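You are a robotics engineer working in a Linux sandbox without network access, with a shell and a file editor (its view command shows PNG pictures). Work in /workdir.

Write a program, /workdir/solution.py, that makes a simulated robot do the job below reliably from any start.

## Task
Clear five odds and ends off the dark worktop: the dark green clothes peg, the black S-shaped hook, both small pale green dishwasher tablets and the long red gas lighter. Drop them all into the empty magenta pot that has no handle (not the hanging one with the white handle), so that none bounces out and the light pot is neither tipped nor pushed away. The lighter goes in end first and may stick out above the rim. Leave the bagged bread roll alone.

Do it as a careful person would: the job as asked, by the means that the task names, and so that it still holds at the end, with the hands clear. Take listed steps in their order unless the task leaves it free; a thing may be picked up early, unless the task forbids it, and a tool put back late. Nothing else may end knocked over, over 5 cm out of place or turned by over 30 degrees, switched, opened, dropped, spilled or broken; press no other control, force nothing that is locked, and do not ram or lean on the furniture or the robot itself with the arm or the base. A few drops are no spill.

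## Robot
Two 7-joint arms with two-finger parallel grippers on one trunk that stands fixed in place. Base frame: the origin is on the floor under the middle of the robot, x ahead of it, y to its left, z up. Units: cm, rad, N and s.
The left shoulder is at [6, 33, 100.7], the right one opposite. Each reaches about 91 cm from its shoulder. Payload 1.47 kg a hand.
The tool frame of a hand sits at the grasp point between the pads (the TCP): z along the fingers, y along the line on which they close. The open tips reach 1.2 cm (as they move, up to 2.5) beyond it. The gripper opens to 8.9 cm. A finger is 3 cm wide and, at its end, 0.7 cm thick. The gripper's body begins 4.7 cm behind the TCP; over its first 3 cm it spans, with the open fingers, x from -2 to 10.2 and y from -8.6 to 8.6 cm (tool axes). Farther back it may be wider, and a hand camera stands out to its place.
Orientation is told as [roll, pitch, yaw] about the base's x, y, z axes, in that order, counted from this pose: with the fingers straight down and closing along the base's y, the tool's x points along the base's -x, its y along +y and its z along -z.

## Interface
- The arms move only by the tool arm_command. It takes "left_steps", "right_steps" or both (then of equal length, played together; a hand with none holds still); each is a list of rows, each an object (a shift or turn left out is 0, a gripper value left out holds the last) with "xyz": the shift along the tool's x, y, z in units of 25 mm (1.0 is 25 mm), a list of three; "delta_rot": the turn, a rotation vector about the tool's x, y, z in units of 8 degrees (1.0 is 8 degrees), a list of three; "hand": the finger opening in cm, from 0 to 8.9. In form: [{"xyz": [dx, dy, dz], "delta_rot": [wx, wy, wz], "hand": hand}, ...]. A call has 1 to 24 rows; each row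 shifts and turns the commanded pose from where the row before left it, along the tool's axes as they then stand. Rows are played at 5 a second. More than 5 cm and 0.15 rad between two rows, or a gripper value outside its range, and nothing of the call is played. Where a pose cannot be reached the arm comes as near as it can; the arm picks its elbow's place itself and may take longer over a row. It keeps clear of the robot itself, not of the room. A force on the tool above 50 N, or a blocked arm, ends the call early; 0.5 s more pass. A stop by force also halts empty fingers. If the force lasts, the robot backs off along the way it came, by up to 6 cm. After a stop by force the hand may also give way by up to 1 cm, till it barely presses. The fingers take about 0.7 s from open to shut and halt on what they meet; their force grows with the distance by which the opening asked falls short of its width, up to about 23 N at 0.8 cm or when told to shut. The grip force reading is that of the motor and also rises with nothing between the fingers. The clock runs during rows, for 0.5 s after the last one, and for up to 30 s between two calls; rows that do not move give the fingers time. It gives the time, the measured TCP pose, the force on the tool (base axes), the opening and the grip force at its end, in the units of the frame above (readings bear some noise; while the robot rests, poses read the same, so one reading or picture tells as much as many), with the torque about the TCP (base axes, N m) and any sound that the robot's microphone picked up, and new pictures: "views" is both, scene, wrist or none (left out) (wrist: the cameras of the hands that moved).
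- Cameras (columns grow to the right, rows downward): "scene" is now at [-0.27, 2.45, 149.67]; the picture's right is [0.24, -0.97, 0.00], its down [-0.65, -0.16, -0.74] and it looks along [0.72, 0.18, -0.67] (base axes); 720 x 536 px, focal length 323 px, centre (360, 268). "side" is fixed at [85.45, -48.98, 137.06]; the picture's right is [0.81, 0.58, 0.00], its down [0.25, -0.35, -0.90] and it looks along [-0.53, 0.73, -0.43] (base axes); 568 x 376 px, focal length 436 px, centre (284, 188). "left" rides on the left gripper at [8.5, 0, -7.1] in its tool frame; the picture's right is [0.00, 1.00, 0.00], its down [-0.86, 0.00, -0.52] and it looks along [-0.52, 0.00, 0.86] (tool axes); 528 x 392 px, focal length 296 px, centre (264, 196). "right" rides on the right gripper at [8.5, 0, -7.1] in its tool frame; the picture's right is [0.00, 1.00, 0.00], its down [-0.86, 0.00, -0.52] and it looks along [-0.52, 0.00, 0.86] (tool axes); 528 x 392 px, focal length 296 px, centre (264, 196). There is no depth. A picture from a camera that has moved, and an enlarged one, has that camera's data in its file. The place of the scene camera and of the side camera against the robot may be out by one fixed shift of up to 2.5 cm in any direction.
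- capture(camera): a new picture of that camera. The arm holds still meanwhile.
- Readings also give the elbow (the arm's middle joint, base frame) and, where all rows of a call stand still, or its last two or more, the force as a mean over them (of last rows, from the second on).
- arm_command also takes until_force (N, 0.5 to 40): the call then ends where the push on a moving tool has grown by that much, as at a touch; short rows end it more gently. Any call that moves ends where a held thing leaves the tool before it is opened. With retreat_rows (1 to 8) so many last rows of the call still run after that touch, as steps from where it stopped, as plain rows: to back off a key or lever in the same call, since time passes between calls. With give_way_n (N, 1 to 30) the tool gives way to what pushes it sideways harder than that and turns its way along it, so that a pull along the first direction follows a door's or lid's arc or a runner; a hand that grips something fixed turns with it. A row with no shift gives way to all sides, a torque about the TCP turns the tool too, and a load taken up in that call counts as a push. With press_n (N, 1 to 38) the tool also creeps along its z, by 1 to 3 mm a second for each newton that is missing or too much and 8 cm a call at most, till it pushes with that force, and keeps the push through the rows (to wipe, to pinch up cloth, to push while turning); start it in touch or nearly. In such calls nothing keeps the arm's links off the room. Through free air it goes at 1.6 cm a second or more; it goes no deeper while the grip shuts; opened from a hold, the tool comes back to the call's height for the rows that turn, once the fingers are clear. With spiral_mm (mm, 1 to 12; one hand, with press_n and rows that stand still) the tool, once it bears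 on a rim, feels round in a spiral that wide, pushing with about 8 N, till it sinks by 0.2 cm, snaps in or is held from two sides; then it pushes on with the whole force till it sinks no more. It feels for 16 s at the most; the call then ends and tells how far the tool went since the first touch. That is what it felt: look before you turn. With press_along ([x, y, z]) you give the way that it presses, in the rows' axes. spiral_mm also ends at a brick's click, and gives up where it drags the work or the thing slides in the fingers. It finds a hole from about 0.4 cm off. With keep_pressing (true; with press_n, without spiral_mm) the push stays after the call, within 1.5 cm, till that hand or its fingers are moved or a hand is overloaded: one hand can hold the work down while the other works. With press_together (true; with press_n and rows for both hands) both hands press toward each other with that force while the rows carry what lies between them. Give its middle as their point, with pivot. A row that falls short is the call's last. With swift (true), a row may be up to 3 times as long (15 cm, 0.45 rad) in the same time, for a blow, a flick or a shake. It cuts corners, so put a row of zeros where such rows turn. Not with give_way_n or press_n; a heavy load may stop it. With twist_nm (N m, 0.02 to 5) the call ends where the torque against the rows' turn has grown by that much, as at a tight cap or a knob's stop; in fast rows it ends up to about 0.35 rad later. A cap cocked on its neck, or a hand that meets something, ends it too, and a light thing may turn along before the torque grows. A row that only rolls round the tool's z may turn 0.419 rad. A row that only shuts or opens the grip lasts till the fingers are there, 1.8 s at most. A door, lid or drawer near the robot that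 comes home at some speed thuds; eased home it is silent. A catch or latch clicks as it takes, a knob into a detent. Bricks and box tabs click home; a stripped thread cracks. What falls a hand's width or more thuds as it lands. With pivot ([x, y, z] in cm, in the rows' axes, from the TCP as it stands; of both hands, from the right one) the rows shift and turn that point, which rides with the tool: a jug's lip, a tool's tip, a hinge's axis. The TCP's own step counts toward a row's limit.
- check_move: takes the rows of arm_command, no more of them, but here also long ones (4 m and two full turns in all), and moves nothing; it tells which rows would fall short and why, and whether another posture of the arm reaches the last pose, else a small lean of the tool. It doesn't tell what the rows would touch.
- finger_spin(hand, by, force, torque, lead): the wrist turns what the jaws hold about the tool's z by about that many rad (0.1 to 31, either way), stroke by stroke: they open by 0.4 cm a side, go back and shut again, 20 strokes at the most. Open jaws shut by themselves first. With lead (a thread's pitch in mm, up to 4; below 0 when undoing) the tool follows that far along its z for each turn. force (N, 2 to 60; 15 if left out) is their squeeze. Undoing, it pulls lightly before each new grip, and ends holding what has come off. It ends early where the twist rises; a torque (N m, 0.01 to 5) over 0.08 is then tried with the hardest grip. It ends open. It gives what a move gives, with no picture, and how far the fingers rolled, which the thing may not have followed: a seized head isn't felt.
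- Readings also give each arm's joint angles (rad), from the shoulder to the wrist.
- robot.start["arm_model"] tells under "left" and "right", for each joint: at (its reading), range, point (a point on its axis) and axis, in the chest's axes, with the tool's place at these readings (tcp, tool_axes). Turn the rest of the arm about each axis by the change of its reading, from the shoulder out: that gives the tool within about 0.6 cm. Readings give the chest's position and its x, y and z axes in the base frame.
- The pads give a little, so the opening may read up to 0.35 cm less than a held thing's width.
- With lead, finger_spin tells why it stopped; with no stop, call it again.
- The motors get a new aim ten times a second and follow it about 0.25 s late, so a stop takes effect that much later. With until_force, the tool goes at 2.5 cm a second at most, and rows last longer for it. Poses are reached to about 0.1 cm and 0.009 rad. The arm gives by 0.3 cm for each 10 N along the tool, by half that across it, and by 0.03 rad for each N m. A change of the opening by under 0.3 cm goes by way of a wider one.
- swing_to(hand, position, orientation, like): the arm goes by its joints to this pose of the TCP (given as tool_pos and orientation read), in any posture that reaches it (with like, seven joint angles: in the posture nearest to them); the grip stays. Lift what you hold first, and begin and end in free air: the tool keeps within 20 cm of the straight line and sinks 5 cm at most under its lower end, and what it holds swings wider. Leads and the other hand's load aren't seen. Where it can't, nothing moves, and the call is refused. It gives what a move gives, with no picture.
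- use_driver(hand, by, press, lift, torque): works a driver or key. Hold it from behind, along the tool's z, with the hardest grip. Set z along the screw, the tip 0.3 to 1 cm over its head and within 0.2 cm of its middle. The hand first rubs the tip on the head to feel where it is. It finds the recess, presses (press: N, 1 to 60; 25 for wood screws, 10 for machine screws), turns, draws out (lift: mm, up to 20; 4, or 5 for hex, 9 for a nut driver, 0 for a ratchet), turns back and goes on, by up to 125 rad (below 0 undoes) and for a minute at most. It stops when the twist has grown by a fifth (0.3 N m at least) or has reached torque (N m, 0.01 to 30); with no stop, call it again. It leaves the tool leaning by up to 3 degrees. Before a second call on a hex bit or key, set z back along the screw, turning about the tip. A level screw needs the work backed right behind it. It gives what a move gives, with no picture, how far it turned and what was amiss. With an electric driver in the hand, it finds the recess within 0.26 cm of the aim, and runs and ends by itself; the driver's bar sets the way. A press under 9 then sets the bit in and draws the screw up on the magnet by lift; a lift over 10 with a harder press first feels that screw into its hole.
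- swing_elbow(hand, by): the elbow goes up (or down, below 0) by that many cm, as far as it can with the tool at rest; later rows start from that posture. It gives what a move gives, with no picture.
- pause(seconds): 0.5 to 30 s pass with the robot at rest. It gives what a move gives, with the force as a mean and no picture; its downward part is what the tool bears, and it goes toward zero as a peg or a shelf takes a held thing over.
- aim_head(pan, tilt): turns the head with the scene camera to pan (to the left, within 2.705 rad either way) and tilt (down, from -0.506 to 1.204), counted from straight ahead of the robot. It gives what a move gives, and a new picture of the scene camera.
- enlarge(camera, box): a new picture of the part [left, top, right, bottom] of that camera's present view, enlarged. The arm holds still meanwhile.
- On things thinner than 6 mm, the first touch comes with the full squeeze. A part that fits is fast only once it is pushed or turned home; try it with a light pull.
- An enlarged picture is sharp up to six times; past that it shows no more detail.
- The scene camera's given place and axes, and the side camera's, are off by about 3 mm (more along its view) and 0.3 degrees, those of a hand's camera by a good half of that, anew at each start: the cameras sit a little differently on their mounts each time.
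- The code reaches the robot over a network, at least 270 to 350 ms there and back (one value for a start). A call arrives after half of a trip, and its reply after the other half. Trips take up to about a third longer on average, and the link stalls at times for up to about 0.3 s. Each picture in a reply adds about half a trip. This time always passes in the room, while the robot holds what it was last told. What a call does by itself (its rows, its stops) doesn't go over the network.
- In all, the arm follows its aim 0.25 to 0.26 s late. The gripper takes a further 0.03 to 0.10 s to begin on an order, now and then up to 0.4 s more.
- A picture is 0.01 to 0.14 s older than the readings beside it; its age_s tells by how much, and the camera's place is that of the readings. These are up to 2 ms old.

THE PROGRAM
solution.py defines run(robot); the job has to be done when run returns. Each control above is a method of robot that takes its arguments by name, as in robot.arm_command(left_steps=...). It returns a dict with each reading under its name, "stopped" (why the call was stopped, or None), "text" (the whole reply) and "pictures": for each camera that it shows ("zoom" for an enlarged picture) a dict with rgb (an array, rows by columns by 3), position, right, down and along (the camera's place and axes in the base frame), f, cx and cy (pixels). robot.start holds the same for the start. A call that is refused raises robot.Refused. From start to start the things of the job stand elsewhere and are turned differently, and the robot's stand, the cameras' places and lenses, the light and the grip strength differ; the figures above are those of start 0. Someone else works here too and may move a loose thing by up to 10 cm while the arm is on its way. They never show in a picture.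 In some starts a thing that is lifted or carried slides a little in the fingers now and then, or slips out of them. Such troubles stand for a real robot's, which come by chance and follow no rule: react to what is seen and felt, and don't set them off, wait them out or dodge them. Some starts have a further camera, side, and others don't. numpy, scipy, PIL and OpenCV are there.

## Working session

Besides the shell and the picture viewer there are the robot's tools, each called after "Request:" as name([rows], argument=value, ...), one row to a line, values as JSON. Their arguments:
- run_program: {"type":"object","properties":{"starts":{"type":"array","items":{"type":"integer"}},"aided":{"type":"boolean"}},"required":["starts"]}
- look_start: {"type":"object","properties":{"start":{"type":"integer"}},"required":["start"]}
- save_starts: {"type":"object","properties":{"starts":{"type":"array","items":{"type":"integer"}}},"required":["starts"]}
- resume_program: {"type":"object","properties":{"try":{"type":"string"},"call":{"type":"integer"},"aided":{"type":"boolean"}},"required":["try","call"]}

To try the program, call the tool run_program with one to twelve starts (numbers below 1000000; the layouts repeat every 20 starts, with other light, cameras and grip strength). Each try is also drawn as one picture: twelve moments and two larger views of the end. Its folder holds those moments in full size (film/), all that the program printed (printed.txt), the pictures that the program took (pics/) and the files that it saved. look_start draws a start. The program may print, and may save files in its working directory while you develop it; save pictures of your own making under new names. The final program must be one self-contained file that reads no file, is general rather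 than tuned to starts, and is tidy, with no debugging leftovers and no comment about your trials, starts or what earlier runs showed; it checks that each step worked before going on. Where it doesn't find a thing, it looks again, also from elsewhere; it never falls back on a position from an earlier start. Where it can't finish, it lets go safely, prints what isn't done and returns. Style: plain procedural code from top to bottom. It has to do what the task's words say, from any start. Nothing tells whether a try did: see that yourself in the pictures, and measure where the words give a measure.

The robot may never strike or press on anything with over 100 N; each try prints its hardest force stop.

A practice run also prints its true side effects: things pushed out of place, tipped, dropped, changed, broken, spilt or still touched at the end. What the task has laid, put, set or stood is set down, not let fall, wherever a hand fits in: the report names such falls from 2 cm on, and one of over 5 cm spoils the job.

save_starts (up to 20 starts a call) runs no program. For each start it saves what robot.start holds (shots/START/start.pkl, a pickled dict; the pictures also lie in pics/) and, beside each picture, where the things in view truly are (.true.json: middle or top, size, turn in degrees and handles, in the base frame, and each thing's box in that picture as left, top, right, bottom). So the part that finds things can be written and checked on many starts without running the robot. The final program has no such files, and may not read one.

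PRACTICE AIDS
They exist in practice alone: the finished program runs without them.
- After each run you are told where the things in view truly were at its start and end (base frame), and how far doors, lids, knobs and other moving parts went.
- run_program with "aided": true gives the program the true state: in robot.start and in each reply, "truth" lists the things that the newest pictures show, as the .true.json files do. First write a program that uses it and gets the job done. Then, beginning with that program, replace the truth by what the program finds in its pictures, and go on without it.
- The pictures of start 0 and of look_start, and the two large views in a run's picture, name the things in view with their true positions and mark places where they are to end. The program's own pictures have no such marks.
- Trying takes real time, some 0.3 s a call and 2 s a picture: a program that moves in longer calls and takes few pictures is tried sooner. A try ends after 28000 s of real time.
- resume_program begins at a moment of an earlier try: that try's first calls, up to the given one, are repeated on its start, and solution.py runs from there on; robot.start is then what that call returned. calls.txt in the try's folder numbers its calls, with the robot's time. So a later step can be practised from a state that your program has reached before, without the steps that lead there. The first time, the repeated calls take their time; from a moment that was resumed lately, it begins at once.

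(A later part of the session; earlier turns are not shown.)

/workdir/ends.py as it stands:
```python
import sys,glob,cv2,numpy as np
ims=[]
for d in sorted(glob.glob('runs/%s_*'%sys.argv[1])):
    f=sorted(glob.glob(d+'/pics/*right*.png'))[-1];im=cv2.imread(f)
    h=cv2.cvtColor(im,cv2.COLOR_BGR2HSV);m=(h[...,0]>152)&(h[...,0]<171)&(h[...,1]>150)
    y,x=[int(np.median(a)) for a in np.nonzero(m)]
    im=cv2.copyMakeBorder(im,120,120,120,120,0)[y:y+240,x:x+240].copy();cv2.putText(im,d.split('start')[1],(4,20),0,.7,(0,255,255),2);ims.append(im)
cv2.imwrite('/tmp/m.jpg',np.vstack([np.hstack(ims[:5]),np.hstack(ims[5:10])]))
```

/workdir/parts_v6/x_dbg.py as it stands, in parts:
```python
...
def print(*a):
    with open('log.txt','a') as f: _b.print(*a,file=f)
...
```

View /tmp/m.jpg

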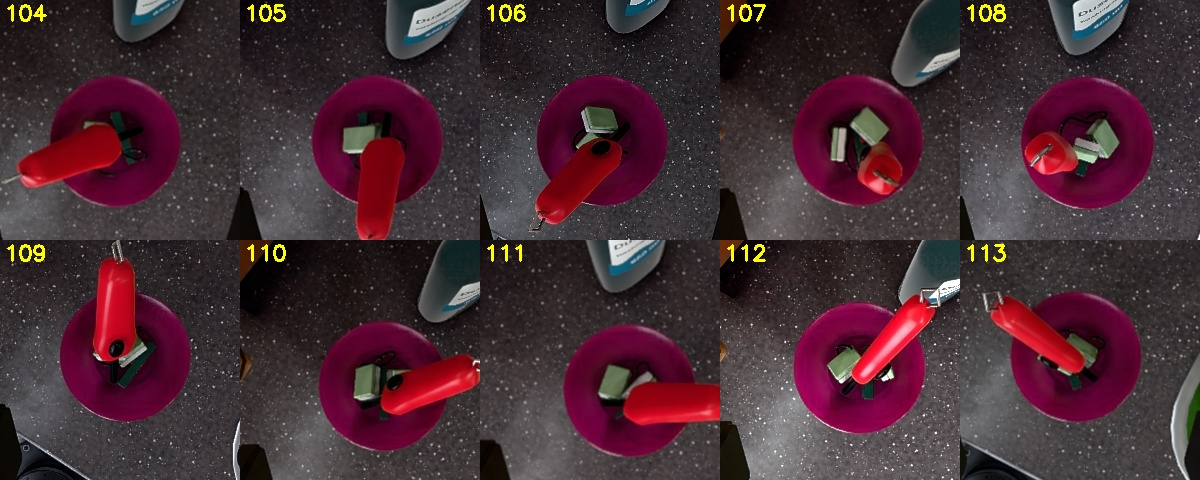

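Request:
run_program(starts=[114,115,116,117,118,119,120,121,122,123])

```text
start 114: the program ran to its end; ended at 305 s after 135 calls; force stops 0; side effects: none; picture: runs/026_start114/film.png
truly, at the start (base frame, cm): green peg middle [67.5, -4.5, 87.2], turned -125.0 degrees; magenta pot middle [57.8, 4.2, 92.3], turned 95.0 degrees; dishwasher tablet middle [46.1, 15.2, 87.2], turned 166.0 degrees; black S-hook middle [48.9, 0.2, 87.4], turned 1.0 degrees; dishwasher tablet middle [56.7, -8.4, 87.2], turned -139.0 degrees; red gas lighter middle [73.9, -0.6, 96.5], turned -89.0 degrees; terracotta mug middle [64.7, 21.0, 108.5], turned -2.0 degrees; wooden paddle board middle [58.2, 32.5, 103.2], turned -90.0 degrees; thin wooden board middle [60.4, 37.3, 101.8], turned -90.0 degrees; small steel bowl middle [72.5, 31.3, 114.7], turned -90.0 degrees; bread roll in a bag middle [50.8, 38.2, 88.8]; steel plate middle [67.9, 41.8, 117.9], turned -128.0 degrees; black and white mug middle [67.0, 32.2, 98.1], turned -102.0 degrees
truly, at the end (base frame, cm): green peg middle [56.7, 4.7, 87.6], turned -100.0 degrees; magenta pot middle [57.8, 4.2, 92.3], turned 95.0 degrees; dishwasher tablet middle [55.2, 3.3, 90.0], turned -3.0 degrees; black S-hook middle [58.4, 2.6, 88.0], turned 111.0 degrees; dishwasher tablet middle [59.0, 3.3, 88.6], turned -107.0 degrees; red gas lighter middle [57.5, 2.2, 95.5], turned -11.0 degrees; lighter's button middle [57.0, 1.6, 94.3], slid to -0.0 (shut 0.0, open 0.3); wooden paddle board middle [58.2, 32.5, 103.2], turned -90.0 degrees; bread roll in a bag middle [50.8, 38.2, 88.8]; thin wooden board middle [60.4, 37.3, 101.8], turned -90.0 degrees; peg's jaw middle [56.7, 4.5, 88.4], turned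 to -0.0 degrees (shut 0.0, open 30.0); terracotta mug middle [64.7, 21.0, 108.5], turned -2.0 degrees; dishwasher program dial middle [42.9, 34.0, 73.5], turned to 0.0 degrees (shut 0.0, open 180.0); black and white mug middle [67.0, 32.2, 98.1], turned -102.0 degrees; dishwasher start button middle [43.5, -5.8, 73.0], slid to -0.0 (shut 0.0, open 0.3); steel plate middle [67.9, 41.8, 117.9], turned -128.0 degrees
truly, parts that move: dishwasher program dial turns from 0 (shut) to 180 (open) degrees: 0 at the start, 0 to 0 on the way, 0 at the end; dishwasher power button slides from 0 (shut) to 3 (open) mm: -0 at the start, -0 to -0 on the way, -0 at the end; lighter's button slides from 0 (shut) to 3 (open) mm: -0 at the start, -0 to -0 on the way, -0 at the end; peg's jaw turns from 0 (shut) to 30 (open) degrees: -0 at the start, -0 to -0 on the way, -0 at the end; dishwasher start button slides from 0 (shut) to 3 (open) mm: -0 at the start, -0 to -0 on the way, -0 at the end; tap spout turns from 0 (shut) to 22 (open) degrees: 0 at the start, 0 to 0 on the way, 0 at the end; tap knob turns from 0 (shut) to 85 (open) degrees: 0 at the start, 0 to 0 on the way, 0 at the end
Done: all five things are in the pot.

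start 115: the program ran to its end; ended at 306 s after 135 calls; force stops 0; side effects: none; picture: runs/026_start115/film.png
truly, at the start (base frame, cm): green peg middle [58.7, -11.5, 87.2], turned 96.0 degrees; magenta pot middle [65.0, 7.0, 92.3], turned 94.0 degrees; dishwasher tablet middle [55.0, 17.0, 87.2], turned -90.0 degrees; black S-hook middle [53.9, 0.2, 87.4], turned 1.0 degrees; dishwasher tablet middle [68.3, -12.2, 87.2], turned 79.0 degrees; red gas lighter middle [78.1, -11.7, 96.5], turned -31.0 degrees; terracotta mug middle [69.7, 21.0, 108.5], turned -2.0 degrees; wooden paddle board middle [63.2, 32.5, 103.2], turned -90.0 degrees; thin wooden board middle [65.4, 37.3, 101.8], turned -90.0 degrees
truly, at the end (base frame, cm): green peg middle [64.8, 6.4, 87.6], turned 56.0 degrees; magenta pot middle [65.1, 7.0, 92.3], turned 94.0 degrees; dishwasher tablet middle [63.2, 7.0, 89.9], turned -90.0 degrees; black S-hook middle [65.9, 8.4, 88.7], turned 64.0 degrees; dishwasher tablet middle [65.9, 8.5, 89.2], turned -41.0 degrees; red gas lighter middle [63.4, 6.8, 95.8], turned 33.0 degrees; lighter's button middle [63.9, 5.5, 95.3], slid to -0.0 (shut 0.0, open 0.3); wooden paddle board middle [63.2, 32.5, 103.2], turned -90.0 degrees; bread roll in a bag middle [55.8, 38.2, 88.8]; peg's jaw middle [64.9, 6.5, 88.4], turned to -0.0 degrees (shut 0.0, open 30.0); thin wooden board middle [65.4, 37.3, 101.8], turned -90.0 degrees; dishwasher start button middle [48.5, -5.8, 73.0], slid to -0.0 (shut 0.0, open 0.3); terracotta mug middle [69.7, 21.0, 108.5], turned -2.0 degrees; dishwasher program dial middle [47.9, 34.0, 73.5], turned to 0.0 degrees (shut 0.0, open 180.0); washing-up liquid middle [81.6, 7.4, 98.8],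 turned -24.0 degrees; tap spout middle [90.3, -24.3, 96.2], turned to 0.0 degrees (shut 0.0, open 22.0)
truly, parts that move: dishwasher program dial turns from 0 (shut) to 180 (open) degrees: 0 at the start, 0 to 0 on the way, 0 at the end; dishwasher power button slides from 0 (shut) to 3 (open) mm: -0 at the start, -0 to -0 on the way, -0 at the end; peg's jaw turns from 0 (shut) to 30 (open) degrees: -0 at the start, -0 to -0 on the way, -0 at the end; lighter's button slides from 0 (shut) to 3 (open) mm: -0 at the start, -0 to -0 on the way, -0 at the end; dishwasher start button slides from 0 (shut) to 3 (open) mm: -0 at the start, -0 to -0 on the way, -0 at the end; tap spout turns from 0 (shut) to 22 (open) degrees: 0 at the start, 0 to 0 on the way, 0 at the end; tap knob turns from 0 (shut) to 85 (open) degrees: 0 at the start, 0 to 0 on the way, 0 at the end
Done: all five things are in the pot.

start 116: the program ran to its end; ended at 305 s after 133 calls; force stops 0; side effects: none; picture: runs/026_start116/film.png
truly, at the start (base frame, cm): green peg middle [51.9, 9.7, 87.2], turned 114.0 degrees; magenta pot middle [62.2, 7.3, 92.3], turned -81.0 degrees; dishwasher tablet middle [47.8, 16.1, 87.2], turned -14.0 degrees; black S-hook middle [48.9, 0.2, 87.4], turned 1.0 degrees; dishwasher tablet middle [72.9, -8.4, 87.2], turned 69.0 degrees; red gas lighter middle [61.7, -12.4, 96.5], turned 167.0 degrees; terracotta mug middle [64.7, 21.0, 108.5], turned -2.0 degrees; wooden paddle board middle [58.2, 32.5, 103.2], turned -90.0 degrees; peg's jaw middle [51.8, 9.8, 88.0], turned to -0.0 degrees (shut 0.0, open 30.0); lighter's button middle [62.4, -11.3, 95.8], slid to -0.0 (shut 0.0, open 0.3); thin wooden board middle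 [60.4, 37.3, 101.8], turned -90.0 degrees; bread roll in a bag middle [50.8, 38.2, 88.8]; small steel bowl middle [72.5, 31.3, 114.7], turned -90.0 degrees; steel plate middle [67.9, 41.8, 117.9], turned -128.0 degrees; black and white mug middle [67.0, 32.2, 98.1], turned -102.0 degrees
truly, at the end (base frame, cm): green peg middle [62.2, 5.8, 87.6], turned 179.0 degrees; magenta pot middle [62.2, 7.3, 92.3], turned -81.0 degrees; dishwasher tablet middle [61.9, 9.1, 87.9], turned 105.0 degrees; black S-hook middle [62.6, 8.5, 87.9], turned -98.0 degrees; dishwasher tablet middle [60.8, 6.0, 89.2], turned 33.0 degrees; red gas lighter middle [60.5, 6.6, 95.7], turned -147.0 degrees; wooden paddle board middle [58.2, 32.5, 103.2], turned -90.0 degrees; bread roll in a bag middle [50.8, 38.2, 88.8]; thin wooden board middle [60.4, 37.3, 101.8], turned -90.0 degrees; terracotta mug middle [64.7, 21.0, 108.5], turned -2.0 degrees; peg's jaw middle [62.0, 5.8, 88.4], turned to -0.0 degrees (shut 0.0, open 30.0); dishwasher program dial middle [42.9, 34.0, 73.5], turned to 0.0 degrees (shut 0.0, open 180.0); black and white mug middle [67.0, 32.2, 98.1], turned -102.0 degrees; dishwasher start button middle [43.5, -5.8, 73.0], slid to -0.0 (shut 0.0, open 0.3); steel plate middle [67.9, 41.8, 117.9], turned -128.0 degrees; washing-up liquid middle [76.6, 7.4, 98.8], turned -24.0 degrees
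truly, parts that move: peg's jaw turns from 0 (shut) to 30 (open) degrees: -0 at the start, -0 to -0 on the way, -0 at the end; lighter's button slides from 0 (shut) to 3 (open) mm: -0 at the start, -0 to -0 on the way, -0 at the end; dishwasher program dial turns from 0 (shut) to 180 (open) degrees: 0 at the start, 0 to 0 on the way, 0 at the end; dishwasher power button slides from 0 (shut) to 3 (open) mm: -0 at the start, -0 to -0 on the way, -0 at the end; dishwasher start button slides from 0 (shut) to 3 (open) mm: -0 at the start, -0 to -0 on the way, -0 at the end; tap spout turns from 0 (shut) to 22 (open) degrees: 0 at the start, 0 to 0 on the way, 0 at the end; tap knob turns from 0 (shut) to 85 (open) degrees: 0 at the start, 0 to 0 on the way, 0 at the end
Done: all five things are in the pot.

start 117: the program ran to its end; ended at 282 s after 134 calls; force stops 0; side effects: none; picture: runs/026_start117/film.png
truly, at the start (base frame, cm): green peg middle [68.9, 13.4, 87.2], turned 175.0 degrees; magenta pot middle [66.3, 3.1, 92.3], turned -158.0 degrees; dishwasher tablet middle [55.3, 14.5, 87.2], turned -9.0 degrees; black S-hook middle [53.9, 0.2, 87.4], turned 1.0 degrees; dishwasher tablet middle [63.7, -12.0, 87.2], turned -37.0 degrees; red gas lighter middle [76.6, -9.1, 96.5], turned 43.0 degrees; terracotta mug middle [69.7, 21.0, 108.5], turned -2.0 degrees; wooden paddle board middle [63.2, 32.5, 103.2], turned -90.0 degrees; thin wooden board middle [65.4, 37.3, 101.8], turned -90.0 degrees
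truly, at the end (base frame, cm): green peg middle [65.4, 3.3, 87.5], turned -139.0 degrees; magenta pot middle [66.3, 3.1, 92.3], turned -158.0 degrees; dishwasher tablet middle [67.4, 1.5, 88.3], turned -63.0 degrees; black S-hook middle [65.5, 1.5, 88.3], turned 59.0 degrees; dishwasher tablet middle [67.2, 4.6, 88.9], turned -25.0 degrees; red gas lighter middle [63.3, 5.2, 96.8], turned 49.0 degrees; lighter's button middle [64.1, 4.1, 96.3], slid to -0.0 (shut 0.0, open 0.3); peg's jaw middle [64.8, 3.8, 87.5], turned to -0.0 degrees (shut 0.0, open 30.0); wooden paddle board middle [63.2, 32.5, 103.2], turned -90.0 degrees; bread roll in a bag middle [55.7, 38.2, 88.8]; thin wooden board middle [65.4, 37.3, 101.8], turned -90.0 degrees; dishwasher start button middle [48.5, -5.8, 73.0], slid to -0.0 (shut 0.0, open 0.3); terracotta mug middle [69.7, 21.0, 108.5], turned -2.0 degrees; dishwasher program dial middle [47.9, 34.0, 73.5], turned to 0.0 degrees (shut 0.0, open 180.0); washing-up liquid middle [81.6, 7.4, 98.8], turned -24.0 degrees; tap spout middle [90.3, -24.2, 96.2], turned to 0.0 degrees (shut 0.0, open 22.0)
truly, parts that move: peg's jaw turns from 0 (shut) to 30 (open) degrees: -0 at the start, -0 to -0 on the way, -0 at the end; dishwasher program dial turns from 0 (shut) to 180 (open) degrees: 0 at the start, 0 to 0 on the way, 0 at the end; dishwasher power button slides from 0 (shut) to 3 (open) mm: -0 at the start, -0 to -0 on the way, -0 at the end; lighter's button slides from 0 (shut) to 3 (open) mm: -0 at the start, -0 to -0 on the way, -0 at the end; dishwasher start button slides from 0 (shut) to 3 (open) mm: -0 at the start, -0 to -0 on the way, -0 at the end; tap spout turns from 0 (shut) to 22 (open) degrees: 0 at the start, 0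 to 0 on the way, 0 at the end; tap knob turns from 0 (shut) to 85 (open) degrees: 0 at the start, 0 to 0 on the way, 0 at the end
Done: all five things are in the pot.

start 118: the program ran to its end; ended at 319 s after 138 calls; force stops 0; side effects: none; picture: runs/026_start118/film.png
truly, at the start (base frame, cm): green peg middle [52.6, 6.0, 87.2], turned -15.0 degrees; magenta pot middle [69.1, -4.2, 92.3], turned 13.0 degrees; dishwasher tablet middle [56.7, 13.9, 87.2], turned -80.0 degrees; black S-hook middle [53.9, 0.2, 87.4], turned 1.0 degrees; dishwasher tablet middle [52.9, -12.1, 87.2], turned -159.0 degrees; red gas lighter middle [64.4, 12.8, 96.5], turned 97.0 degrees; wooden paddle board middle [63.2, 32.5, 103.2], turned -90.0 degrees; terracotta mug middle [69.7, 21.0, 108.5], turned -2.0 degrees; peg's jaw middle [52.8, 5.9, 88.0], turned to -0.0 degrees (shut 0.0, open 30.0); thin wooden board middle [65.4, 37.3, 101.8], turned -90.0 degrees; lighter's button middle [65.7, 12.5, 95.8], slid to -0.0 (shut 0.0, open 0.3); bread roll in a bag middle [55.8, 38.2, 88.8]; steel plate middle [72.9, 41.8, 117.9], turned -128.0 degrees
truly, at the end (base frame, cm): green peg middle [69.8, -4.0, 87.6], turned -127.0 degrees; magenta pot middle [69.1, -4.2, 92.3], turned 13.0 degrees; dishwasher tablet middle [67.6, -3.9, 88.7], turned -107.0 degrees; black S-hook middle [68.2, -5.3, 87.9], turned -136.0 degrees; dishwasher tablet middle [71.3, -4.2, 88.7], turned -127.0 degrees; red gas lighter middle [69.2, -1.9, 96.9], turned 77.0 degrees; lighter's button middle [70.3, -2.6, 96.2], slid to -0.0 (shut 0.0, open 0.3); peg's jaw middle [69.7, -4.1, 88.4], turned to -0.0 degrees (shut 0.0, open 30.0); wooden paddle board middle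 [63.2, 32.5, 103.2], turned -90.0 degrees; bread roll in a bag middle [55.8, 38.2, 88.8]; thin wooden board middle [65.4, 37.3, 101.8], turned -90.0 degrees; dishwasher start button middle [48.5, -5.8, 73.0], slid to -0.0 (shut 0.0, open 0.3); terracotta mug middle [69.7, 21.0, 108.5], turned -2.0 degrees; dishwasher program dial middle [47.9, 34.0, 73.5], turned to 0.0 degrees (shut 0.0, open 180.0); washing-up liquid middle [81.6, 7.4, 98.8], turned -24.0 degrees; tap spout middle [90.3, -24.3, 96.2], turned to 0.0 degrees (shut 0.0, open 22.0)
truly, parts that move: peg's jaw turns from 0 (shut) to 30 (open) degrees: -0 at the start, -0 to -0 on the way, -0 at the end; lighter's button slides from 0 (shut) to 3 (open) mm: -0 at the start, -0 to -0 on the way, -0 at the end; dishwasher program dial turns from 0 (shut) to 180 (open) degrees: 0 at the start, 0 to 0 on the way, 0 at the end; dishwasher power button slides from 0 (shut) to 3 (open) mm: -0 at the start, -0 to -0 on the way, -0 at the end; dishwasher start button slides from 0 (shut) to 3 (open) mm: -0 at the start, -0 to -0 on the way, -0 at the end; tap spout turns from 0 (shut) to 22 (open) degrees: 0 at the start, 0 to 0 on the way, 0 at the end
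Done: all five things are in the pot.

start 119: the program ran to its end; ended at 286 s after 134 calls; force stops 0; side effects: none; picture: runs/026_start119/film.png
truly, at the start (base frame, cm): green peg middle [70.3, -6.5, 87.2], turned -169.0 degrees; magenta pot middle [70.3, 4.2, 92.3], turned -136.0 degrees; dishwasher tablet middle [58.1, 16.5, 87.2], turned 23.0 degrees; black S-hook middle [58.9, 0.2, 87.4], turned 1.0 degrees; dishwasher tablet middle [79.9, -11.7, 87.2], turned 21.0 degrees; red gas lighter middle [68.1, -12.5, 96.5], turned 94.0 degrees; terracotta mug middle [74.7, 21.0, 108.5], turned -2.0 degrees; wooden paddle board middle [68.2, 32.5, 103.2], turned -90.0 degrees
truly, at the end (base frame, cm): green peg middle [70.6, 2.9, 87.6], turned -172.0 degrees; magenta pot middle [70.3, 4.2, 92.3], turned -136.0 degrees; dishwasher tablet middle [68.4, 2.7, 90.1], turned 80.0 degrees; black S-hook middle [70.9, 5.2, 87.8], turned -114.0 degrees; dishwasher tablet middle [69.4, 5.8, 88.9], turned -68.0 degrees; red gas lighter middle [69.2, 2.8, 95.7], turned 48.0 degrees; lighter's button middle [70.1, 1.9, 94.9], slid to -0.0 (shut 0.0, open 0.3); peg's jaw middle [70.5, 2.9, 88.4], turned to -0.0 degrees (shut 0.0, open 30.0); bread roll in a bag middle [60.7, 38.2, 88.8]; dishwasher start button middle [53.5, -5.8, 73.0], slid to -0.0 (shut 0.0, open 0.3); wooden paddle board middle [68.2, 32.5, 103.2], turned -90.0 degrees; terracotta mug middle [74.7, 21.0, 108.5], turned -2.0 degrees; washing-up liquid middle [86.6, 7.4, 98.8], turned -24.0 degrees; thin wooden board middle [70.4, 37.3, 101.8], turned -90.0 degrees; tap spout middle [95.3, -24.2, 96.2], turned to 0.0 degrees (shut 0.0, open 22.0); dishwasher program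 dial middle [52.9, 34.0, 73.5], turned to 0.0 degrees (shut 0.0, open 180.0)
truly, parts that move: dishwasher program dial turns from 0 (shut) to 180 (open) degrees: 0 at the start, 0 to 0 on the way, 0 at the end; lighter's button slides from 0 (shut) to 3 (open) mm: -0 at the start, -0 to -0 on the way, -0 at the end; peg's jaw turns from 0 (shut) to 30 (open) degrees: -0 at the start, -0 to 0.1 on the way, -0 at the end; dishwasher start button slides from 0 (shut) to 3 (open) mm: -0 at the start, -0 to -0 on the way, -0 at the end; tap spout turns from 0 (shut) to 22 (open) degrees: 0 at the start, 0 to 0 on the way, 0 at the end; tap knob turns from 0 (shut) to 85 (open) degrees: 0 at the start, 0 to 0 on the way, 0 at the end
Done: all five things are in the pot.

start 120: the program ran to its end; ended at 328 s after 141 calls; force stops 0; side effects: none; picture: runs/026_start120/film.png
truly, at the start (base frame, cm): green peg middle [57.4, 1.2, 87.2], turned -12.0 degrees; magenta pot middle [63.0, 9.0, 92.3], turned -90.0 degrees; dishwasher tablet middle [54.7, 14.7, 87.2], turned 3.0 degrees; black S-hook middle [48.9, 5.2, 87.4], turned 1.0 degrees; dishwasher tablet middle [56.2, -6.6, 87.2], turned 12.0 degrees; red gas lighter middle [49.1, -3.0, 96.5], turned 146.0 degrees; terracotta mug middle [64.7, 26.0, 108.5], turned -2.0 degrees; lighter's button middle [50.1, -2.2, 95.8], slid to -0.0 (shut 0.0, open 0.3); wooden paddle board middle [58.2, 37.5, 103.2], turned -90.0 degrees; thin wooden board middle [60.4, 42.3, 101.8], turned -90.0 degrees; small steel bowl middle [72.5, 36.3, 114.7], turned -90.0 degrees; steel plate middle [67.9, 46.8, 117.9], turned -128.0 degrees
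truly, at the end (base frame, cm): green peg middle [62.6, 17.7, 87.6], turned -127.0 degrees; magenta pot middle [63.1, 16.9, 92.3], turned -91.0 degrees; dishwasher tablet middle [65.0, 17.1, 89.2], turned 128.0 degrees; black S-hook middle [62.2, 17.1, 87.9], turned 165.0 degrees; dishwasher tablet middle [63.1, 15.4, 88.6], turned 44.0 degrees; red gas lighter middle [63.8, 15.0, 95.5], turned 18.0 degrees; wooden paddle board middle [58.2, 37.5, 103.2], turned -90.0 degrees; bread roll in a bag middle [50.7, 43.2, 88.8]; thin wooden board middle [60.4, 42.3, 101.8], turned -90.0 degrees; terracotta mug middle [64.7, 26.0, 108.5], turned -2.0 degrees; dishwasher start button middle [43.5, -0.8, 73.0], slid to -0.0 (shut 0.0, open 0.3); dishwasher program dial middle [42.9, 39.0, 73.5], turned to 0.0 degrees (shut 0.0, open 180.0); black and white mug middle [67.0, 37.2, 98.1], turned -102.0 degrees; peg's jaw middle [62.5, 17.6, 88.4], turned to -0.0 degrees (shut 0.0, open 30.0); washing-up liquid middle [76.6, 12.4, 98.8], turned -24.0 degrees; steel plate middle [67.9, 46.8, 117.9], turned -128.0 degrees
truly, parts that move: lighter's button slides from 0 (shut) to 3 (open) mm: -0 at the start, -0 to -0 on the way, -0 at the end; dishwasher program dial turns from 0 (shut) to 180 (open) degrees: 0 at the start, 0 to 0 on the way, 0 at the end; peg's jaw turns from 0 (shut) to 30 (open) degrees: -0 at the start, -0 to -0 on the way, -0 at the end; dishwasher start button slides from 0 (shut) to 3 (open) mm: -0 at the start, -0 to -0 on the way, -0 at the end; tap spout turns from 0 (shut) to 22 (open) degrees: 0 at the start, 0 to 0 on the way, 0 at the end
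Done: all five things are in the pot.

start 121: the program ran to its end; ended at 306 s after 145 calls; force stops 0; side effects: none; picture: runs/026_start121/film.png
truly, at the start (base frame, cm): green peg middle [59.1, -9.8, 87.2], turned -91.0 degrees; magenta pot middle [70.7, 2.5, 92.3], turned -122.0 degrees; dishwasher tablet middle [62.8, 14.1, 87.2], turned 175.0 degrees; black S-hook middle [58.9, 0.2, 87.4], turned 1.0 degrees; dishwasher tablet middle [70.6, -11.0, 87.2], turned -159.0 degrees; red gas lighter middle [84.1, -2.9, 96.5], turned 50.0 degrees
truly, at the end (base frame, cm): green peg middle [70.2, 1.6, 87.5], turned -127.0 degrees; magenta pot middle [69.9, 2.0, 92.3], turned -118.0 degrees; dishwasher tablet middle [71.0, 0.5, 88.8], turned -152.0 degrees; black S-hook middle [70.5, 3.6, 88.9], turned 67.0 degrees; dishwasher tablet middle [68.5, 2.7, 88.2], turned -122.0 degrees; red gas lighter middle [71.9, 2.0, 95.7], turned 33.0 degrees; lighter's button middle [71.9, 0.6, 95.3], slid to -0.0 (shut 0.0, open 0.3); peg's jaw middle [70.7, 1.0, 87.6], turned to -0.0 degrees (shut 0.0, open 30.0); bread roll in a bag middle [60.8, 38.2, 88.8]; dishwasher start button middle [53.5, -5.8, 73.0], slid to -0.0 (shut 0.0, open 0.3); wooden paddle board middle [68.2, 32.5, 103.2], turned -90.0 degrees; terracotta mug middle [74.7, 21.0, 108.5], turned -2.0 degrees; washing-up liquid middle [86.6, 7.4, 98.8], turned -24.0 degrees; thin wooden board middle [70.4, 37.3, 101.8], turned -90.0 degrees; dishwasher program dial middle [52.9, 34.0, 73.5], turned to 0.0 degrees (shut 0.0, open 180.0); tap spout middle [95.3, -24.3, 96.2], turned to 0.0 degrees (shut 0.0, open 22.0)
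truly, parts that move: dishwasher program dial turns from 0 (shut) to 180 (open) degrees: 0 at the start, 0 to 0 on the way, 0 at the end; peg's jaw turns from 0 (shut) to 30 (open) degrees: -0 at the start, -0 to -0 on the way, -0 at the end; lighter's button slides from 0 (shut) to 3 (open) mm: -0 at the start, -0 to -0 on the way, -0 at the end; dishwasher start button slides from 0 (shut) to 3 (open) mm: -0 at the start, -0 to -0 on the way, -0 at the end; tap spout turns from 0 (shut) to 22 (open) degrees: 0 at the start, 0 to 0 on the way, 0 at the end; tap knob turns from 0 (shut) to 85 (open) degrees: 0 at the start, 0 to 0 on the way, 0 at the end; water stop cock turns from 0 (shut) to 90 (open) degrees: 90 at the start, 90 to 90 on the way, 90 at the end
Done: all five things are in the pot.

start 122: the program ran to its end; ended at 304 s after 143 calls; force stops 0; side effects: none; picture: runs/026_start122/film.png
truly, at the start (base frame, cm): green peg middle [60.7, 10.8, 87.2], turned 91.0 degrees; magenta pot middle [64.7, -2.8, 92.3], turned -45.0 degrees; dishwasher tablet middle [51.9, 12.3, 87.2], turned 136.0 degrees; black S-hook middle [53.9, 5.2, 87.4], turned 1.0 degrees; dishwasher tablet middle [51.9, -7.7, 87.2], turned 23.0 degrees; red gas lighter middle [80.7, -1.7, 96.5], turned 74.0 degrees; terracotta mug middle [69.7, 26.0, 108.5], turned -2.0 degrees; wooden paddle board middle [63.2, 37.5, 103.2], turned -90.0 degrees; peg's jaw middle [60.7, 11.0, 88.0], turned to -0.0 degrees (shut 0.0, open 30.0); thin wooden board middle [65.4, 42.3, 101.8], turned -90.0 degrees
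truly, at the end (base frame, cm): green peg middle [71.9, -4.0, 87.6], turned 168.0 degrees; magenta pot middle [72.1, -2.5, 92.3], turned -44.0 degrees; dishwasher tablet middle [72.1, -0.8, 88.0], turned -104.0 degrees; black S-hook middle [72.3, -1.9, 87.8], turned -122.0 degrees; dishwasher tablet middle [70.4, -2.9, 89.1], turned -78.0 degrees; red gas lighter middle [71.6, -4.3, 95.8], turned 98.0 degrees; peg's jaw middle [71.7, -3.9, 88.4], turned to -0.0 degrees (shut 0.0, open 30.0); wooden paddle board middle [63.2, 37.5, 103.2], turned -90.0 degrees; bread roll in a bag middle [55.7, 43.2, 88.8]; thin wooden board middle [65.4, 42.3, 101.8], turned -90.0 degrees; dishwasher start button middle [48.5, -0.8, 73.0], slid to -0.0 (shut 0.0, open 0.3); terracotta mug middle [69.7, 26.0, 108.5], turned -2.0 degrees; dishwasher program dial middle [47.9, 39.0, 73.5], turned to 0.0 degrees (shut 0.0, open 180.0); washing-up liquid middle [81.6, 12.4, 98.8], turned -24.0 degrees; tap spout middle [90.3, -19.2, 96.2], turned to 0.0 degrees (shut 0.0, open 22.0)
truly, parts that move: peg's jaw turns from 0 (shut) to 30 (open) degrees: -0 at the start, -0 to -0 on the way, -0 at the end; dishwasher program dial turns from 0 (shut) to 180 (open) degrees: 0 at the start, 0 to 0 on the way, 0 at the end; dishwasher start button slides from 0 (shut) to 3 (open) mm: -0 at the start, -0 to -0 on the way, -0 at the end; tap spout turns from 0 (shut) to 22 (open) degrees: 0 at the start, 0 to 0 on the way, 0 at the end; tap knob turns from 0 (shut) to 85 (open) degrees: 0 at the start, 0 to 0 on the way, 0 at the end; lighter's button slides from 0 (shut) to 3 (open) mm: -0 at the start, -0 to -0 on the way, -0 at the end
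Done: all five things are in the pot.

start 123: the program ran to its end; ended at 290 s after 133 calls; force stops 0; side effects: none; picture: runs/026_start123/film.png
truly, at the start (base frame, cm): green peg middle [55.5, 11.1, 87.2], turned -86.0 degrees; magenta pot middle [63.0, 4.0, 92.3], turned -90.0 degrees; dishwasher tablet middle [47.5, 16.5, 87.2], turned -75.0 degrees; black S-hook middle [48.9, 0.2, 87.4], turned 1.0 degrees; dishwasher tablet middle [48.1, 9.6, 87.2], turned -142.0 degrees; red gas lighter middle [72.8, -2.0, 96.5], turned -116.0 degrees; terracotta mug middle [64.7, 21.0, 108.5], turned -2.0 degrees; wooden paddle board middle [58.2, 32.5, 103.2], turned -90.0 degrees; thin wooden board middle [60.4, 37.3, 101.8], turned -90.0 degrees; small steel bowl middle [72.5, 31.3, 114.7], turned -90.0 degrees; peg's jaw middle [55.5, 10.9, 88.0], turned to -0.0 degrees (shut 0.0, open 30.0); steel plate middle [67.9, 41.8, 117.9], turned -128.0 degrees; bread roll in a bag middle [50.8, 38.2, 88.8]; lighter's button middle [71.8, -1.1, 95.8], slid to -0.0 (shut 0.0, open 0.3); black and white mug middle [67.0, 32.2, 98.1], turned -102.0 degrees
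truly, at the end (base frame, cm): green peg middle [62.3, 3.8, 87.5], turned -107.0 degrees; magenta pot middle [63.0, 4.0, 92.3], turned -90.0 degrees; dishwasher tablet middle [63.3, 6.2, 90.1], turned -97.0 degrees; black S-hook middle [64.0, 4.8, 88.2], turned 44.0 degrees; dishwasher tablet middle [63.9, 5.3, 88.9], turned -136.0 degrees; red gas lighter middle [60.9, 4.1, 95.6], turned -90.0 degrees; wooden paddle board middle [58.2, 32.5, 103.2], turned -90.0 degrees; lighter's button middle [60.2, 4.2, 94.4], slid to -0.0 (shut 0.0, open 0.3); bread roll in a bag middle [50.8, 38.2, 88.8]; thin wooden board middle [60.4, 37.3, 101.8], turned -90.0 degrees; peg's jaw middle [61.5, 3.9, 87.5], turned to -0.0 degrees (shut 0.0, open 30.0); terracotta mug middle [64.7, 21.0, 108.5], turned -2.0 degrees; dishwasher program dial middle [42.9, 34.0, 73.5], turned to 0.0 degrees (shut 0.0, open 180.0); black and white mug middle [67.0, 32.2, 98.1], turned -102.0 degrees; dishwasher start button middle [43.5, -5.8, 73.0], slid to -0.0 (shut 0.0, open 0.3); steel plate middle [67.9, 41.8, 117.9], turned -128.0 degrees
truly, parts that move: peg's jaw turns from 0 (shut) to 30 (open) degrees: -0 at the start, -0 to -0 on the way, -0 at the end; lighter's button slides from 0 (shut) to 3 (open) mm: -0 at the start, -0 to -0 on the way, -0 at the end; dishwasher program dial turns from 0 (shut) to 180 (open) degrees: 0 at the start, 0 to 0 on the way, 0 at the end; dishwasher power button slides from 0 (shut) to 3 (open) mm: -0 at the start, -0 to -0 on the way, -0 at the end; dishwasher start button slides from 0 (shut) to 3 (open) mm: -0 at the start, -0 to -0 on the way, -0 at the end; tap spout turns from 0 (shut) to 22 (open) degrees: 0 at the start, 0 to 0 on the way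, 0 at the end
Done: all five things are in the pot.
```

```bash
cd /workdir && python3 ends.py 026 && python3 - <<'EOF'
import glob,cv2,numpy as np
for s in (120,121,122):
    out=[];prev=None
    for f in sorted(glob.glob('runs/026_start%d/pics/*left*.png'%s))[1:]:
        h=cv2.cvtColor(cv2.imread(f),cv2.COLOR_BGR2HSV);m=((h[...,0]>152)&(h[...,0]<171)&(h[...,1]>150)).astype('u1');m[300:]=0
        n,l,st,c=cv2.connectedComponentsWithStats(m)
        if n<2: continue
        k=1+st[1:,4].argmax();x,y,w,hh=st[k,:4]
        out.append('%s:%d-%d,%d'%(f.split('/')[-1][:3],x,x+w,y))
    print(s,' '.join(out))
rows=[]
for s in (120,122):
    fs=sorted(glob.glob('runs/026_start%d/pics/*left*.png'%s));print([f.split('/')[-1][:3] for f in fs[3:8]])
    rows.append(np.hstack([cv2.resize(cv2.imread(f)[60:330,120:440],(240,202)) for f in fs[3:8]]))
cv2.imwrite('/tmp/m.jpg',np.vstack([cv2.imread('/tmp/m.jpg')]+rows))
EOF
```

```text
120 005:281-344,145 010:281-344,145 012:281-344,145 016:281-344,145 021:317-389,129 026:316-389,129 041:315-389,129 053:316-389,129 058:319-389,129 073:316-389,129 084:315-389,129 089:315-389,129 102:315-389,129 112:316-389,129 117:321-389,129 132:316-389,129 142:315-389,129 146:316-389,129 152:315-389,129 159:315-389,129 170:316-389,129
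121 005:279-332,169 010:279-332,169 012:280-332,169 016:280-332,169 020:279-332,169 025:279-332,169 039:279-332,169 049:279-332,169 054:280-332,169 068:279-332,169 079:279-332,169 084:279-332,169 098:279-332,169 107:279-332,169 113:283-327,168 126:279-332,169 136:279-332,169 140:279-332,168 146:279-331,168 153:279-331,169 162:279-331,169 173:275-327,168
122 005:238-289,166 010:239-289,166 012:239-289,166 016:239-289,166 021:266-309,176 035:265-311,176 038:265-311,176 050:265-311,176 055:263-311,176 069:265-311,176 079:264-311,176 084:296-311,178 097:265-311,176 107:264-311,176 112:264-311,176 125:264-311,176 134:264-311,176 138:264-311,176 144:264-311,176 150:264-311,176 160:264-312,176 171:265-311,176
['012', '016', '021', '026', '041']
['012', '016', '021', '035', '038']
```

View /tmp/m.jpg

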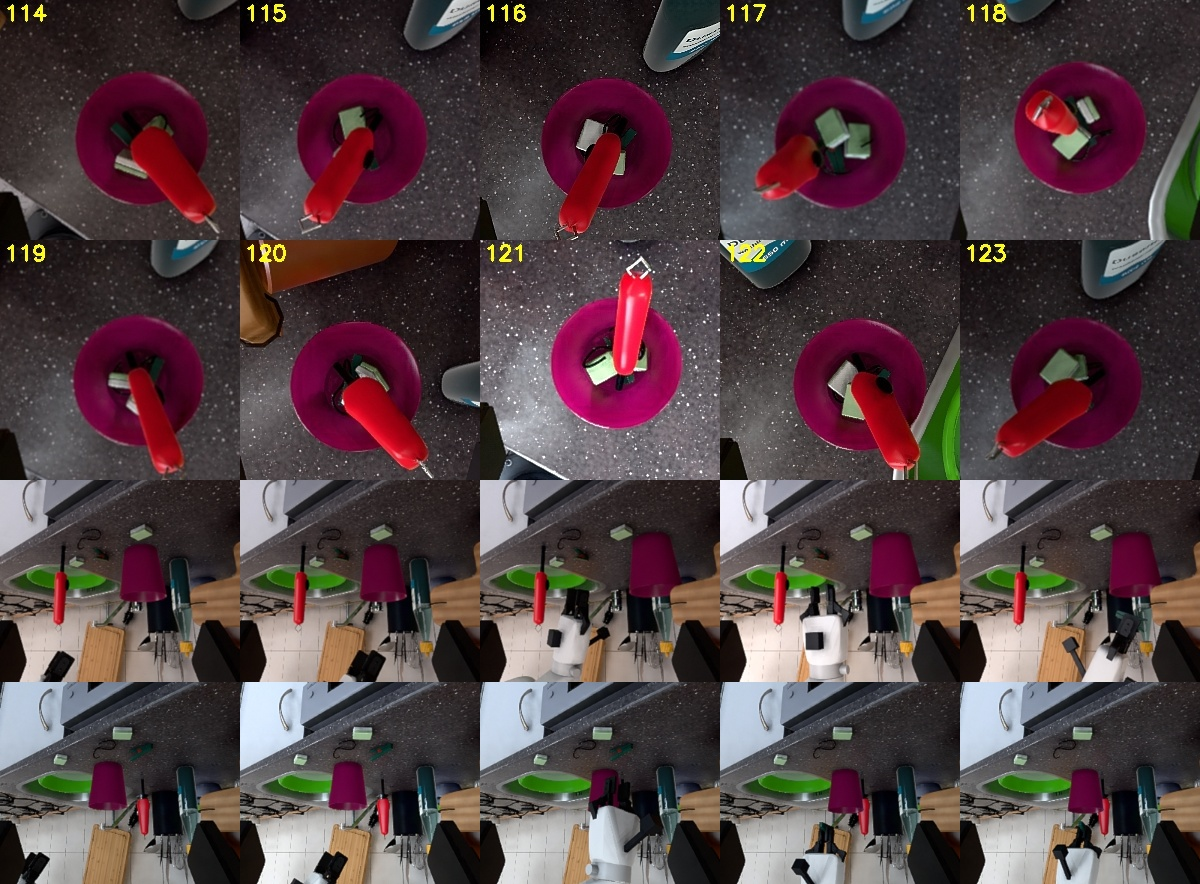

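```bash
cd /workdir && cmp solution.py runs/026_start123/solution.py && cmp solution.py runs/025_start104/solution.py && echo "same file as tried" && grep -c DEBUG solution.py
```

```text
same file as tried
0
```

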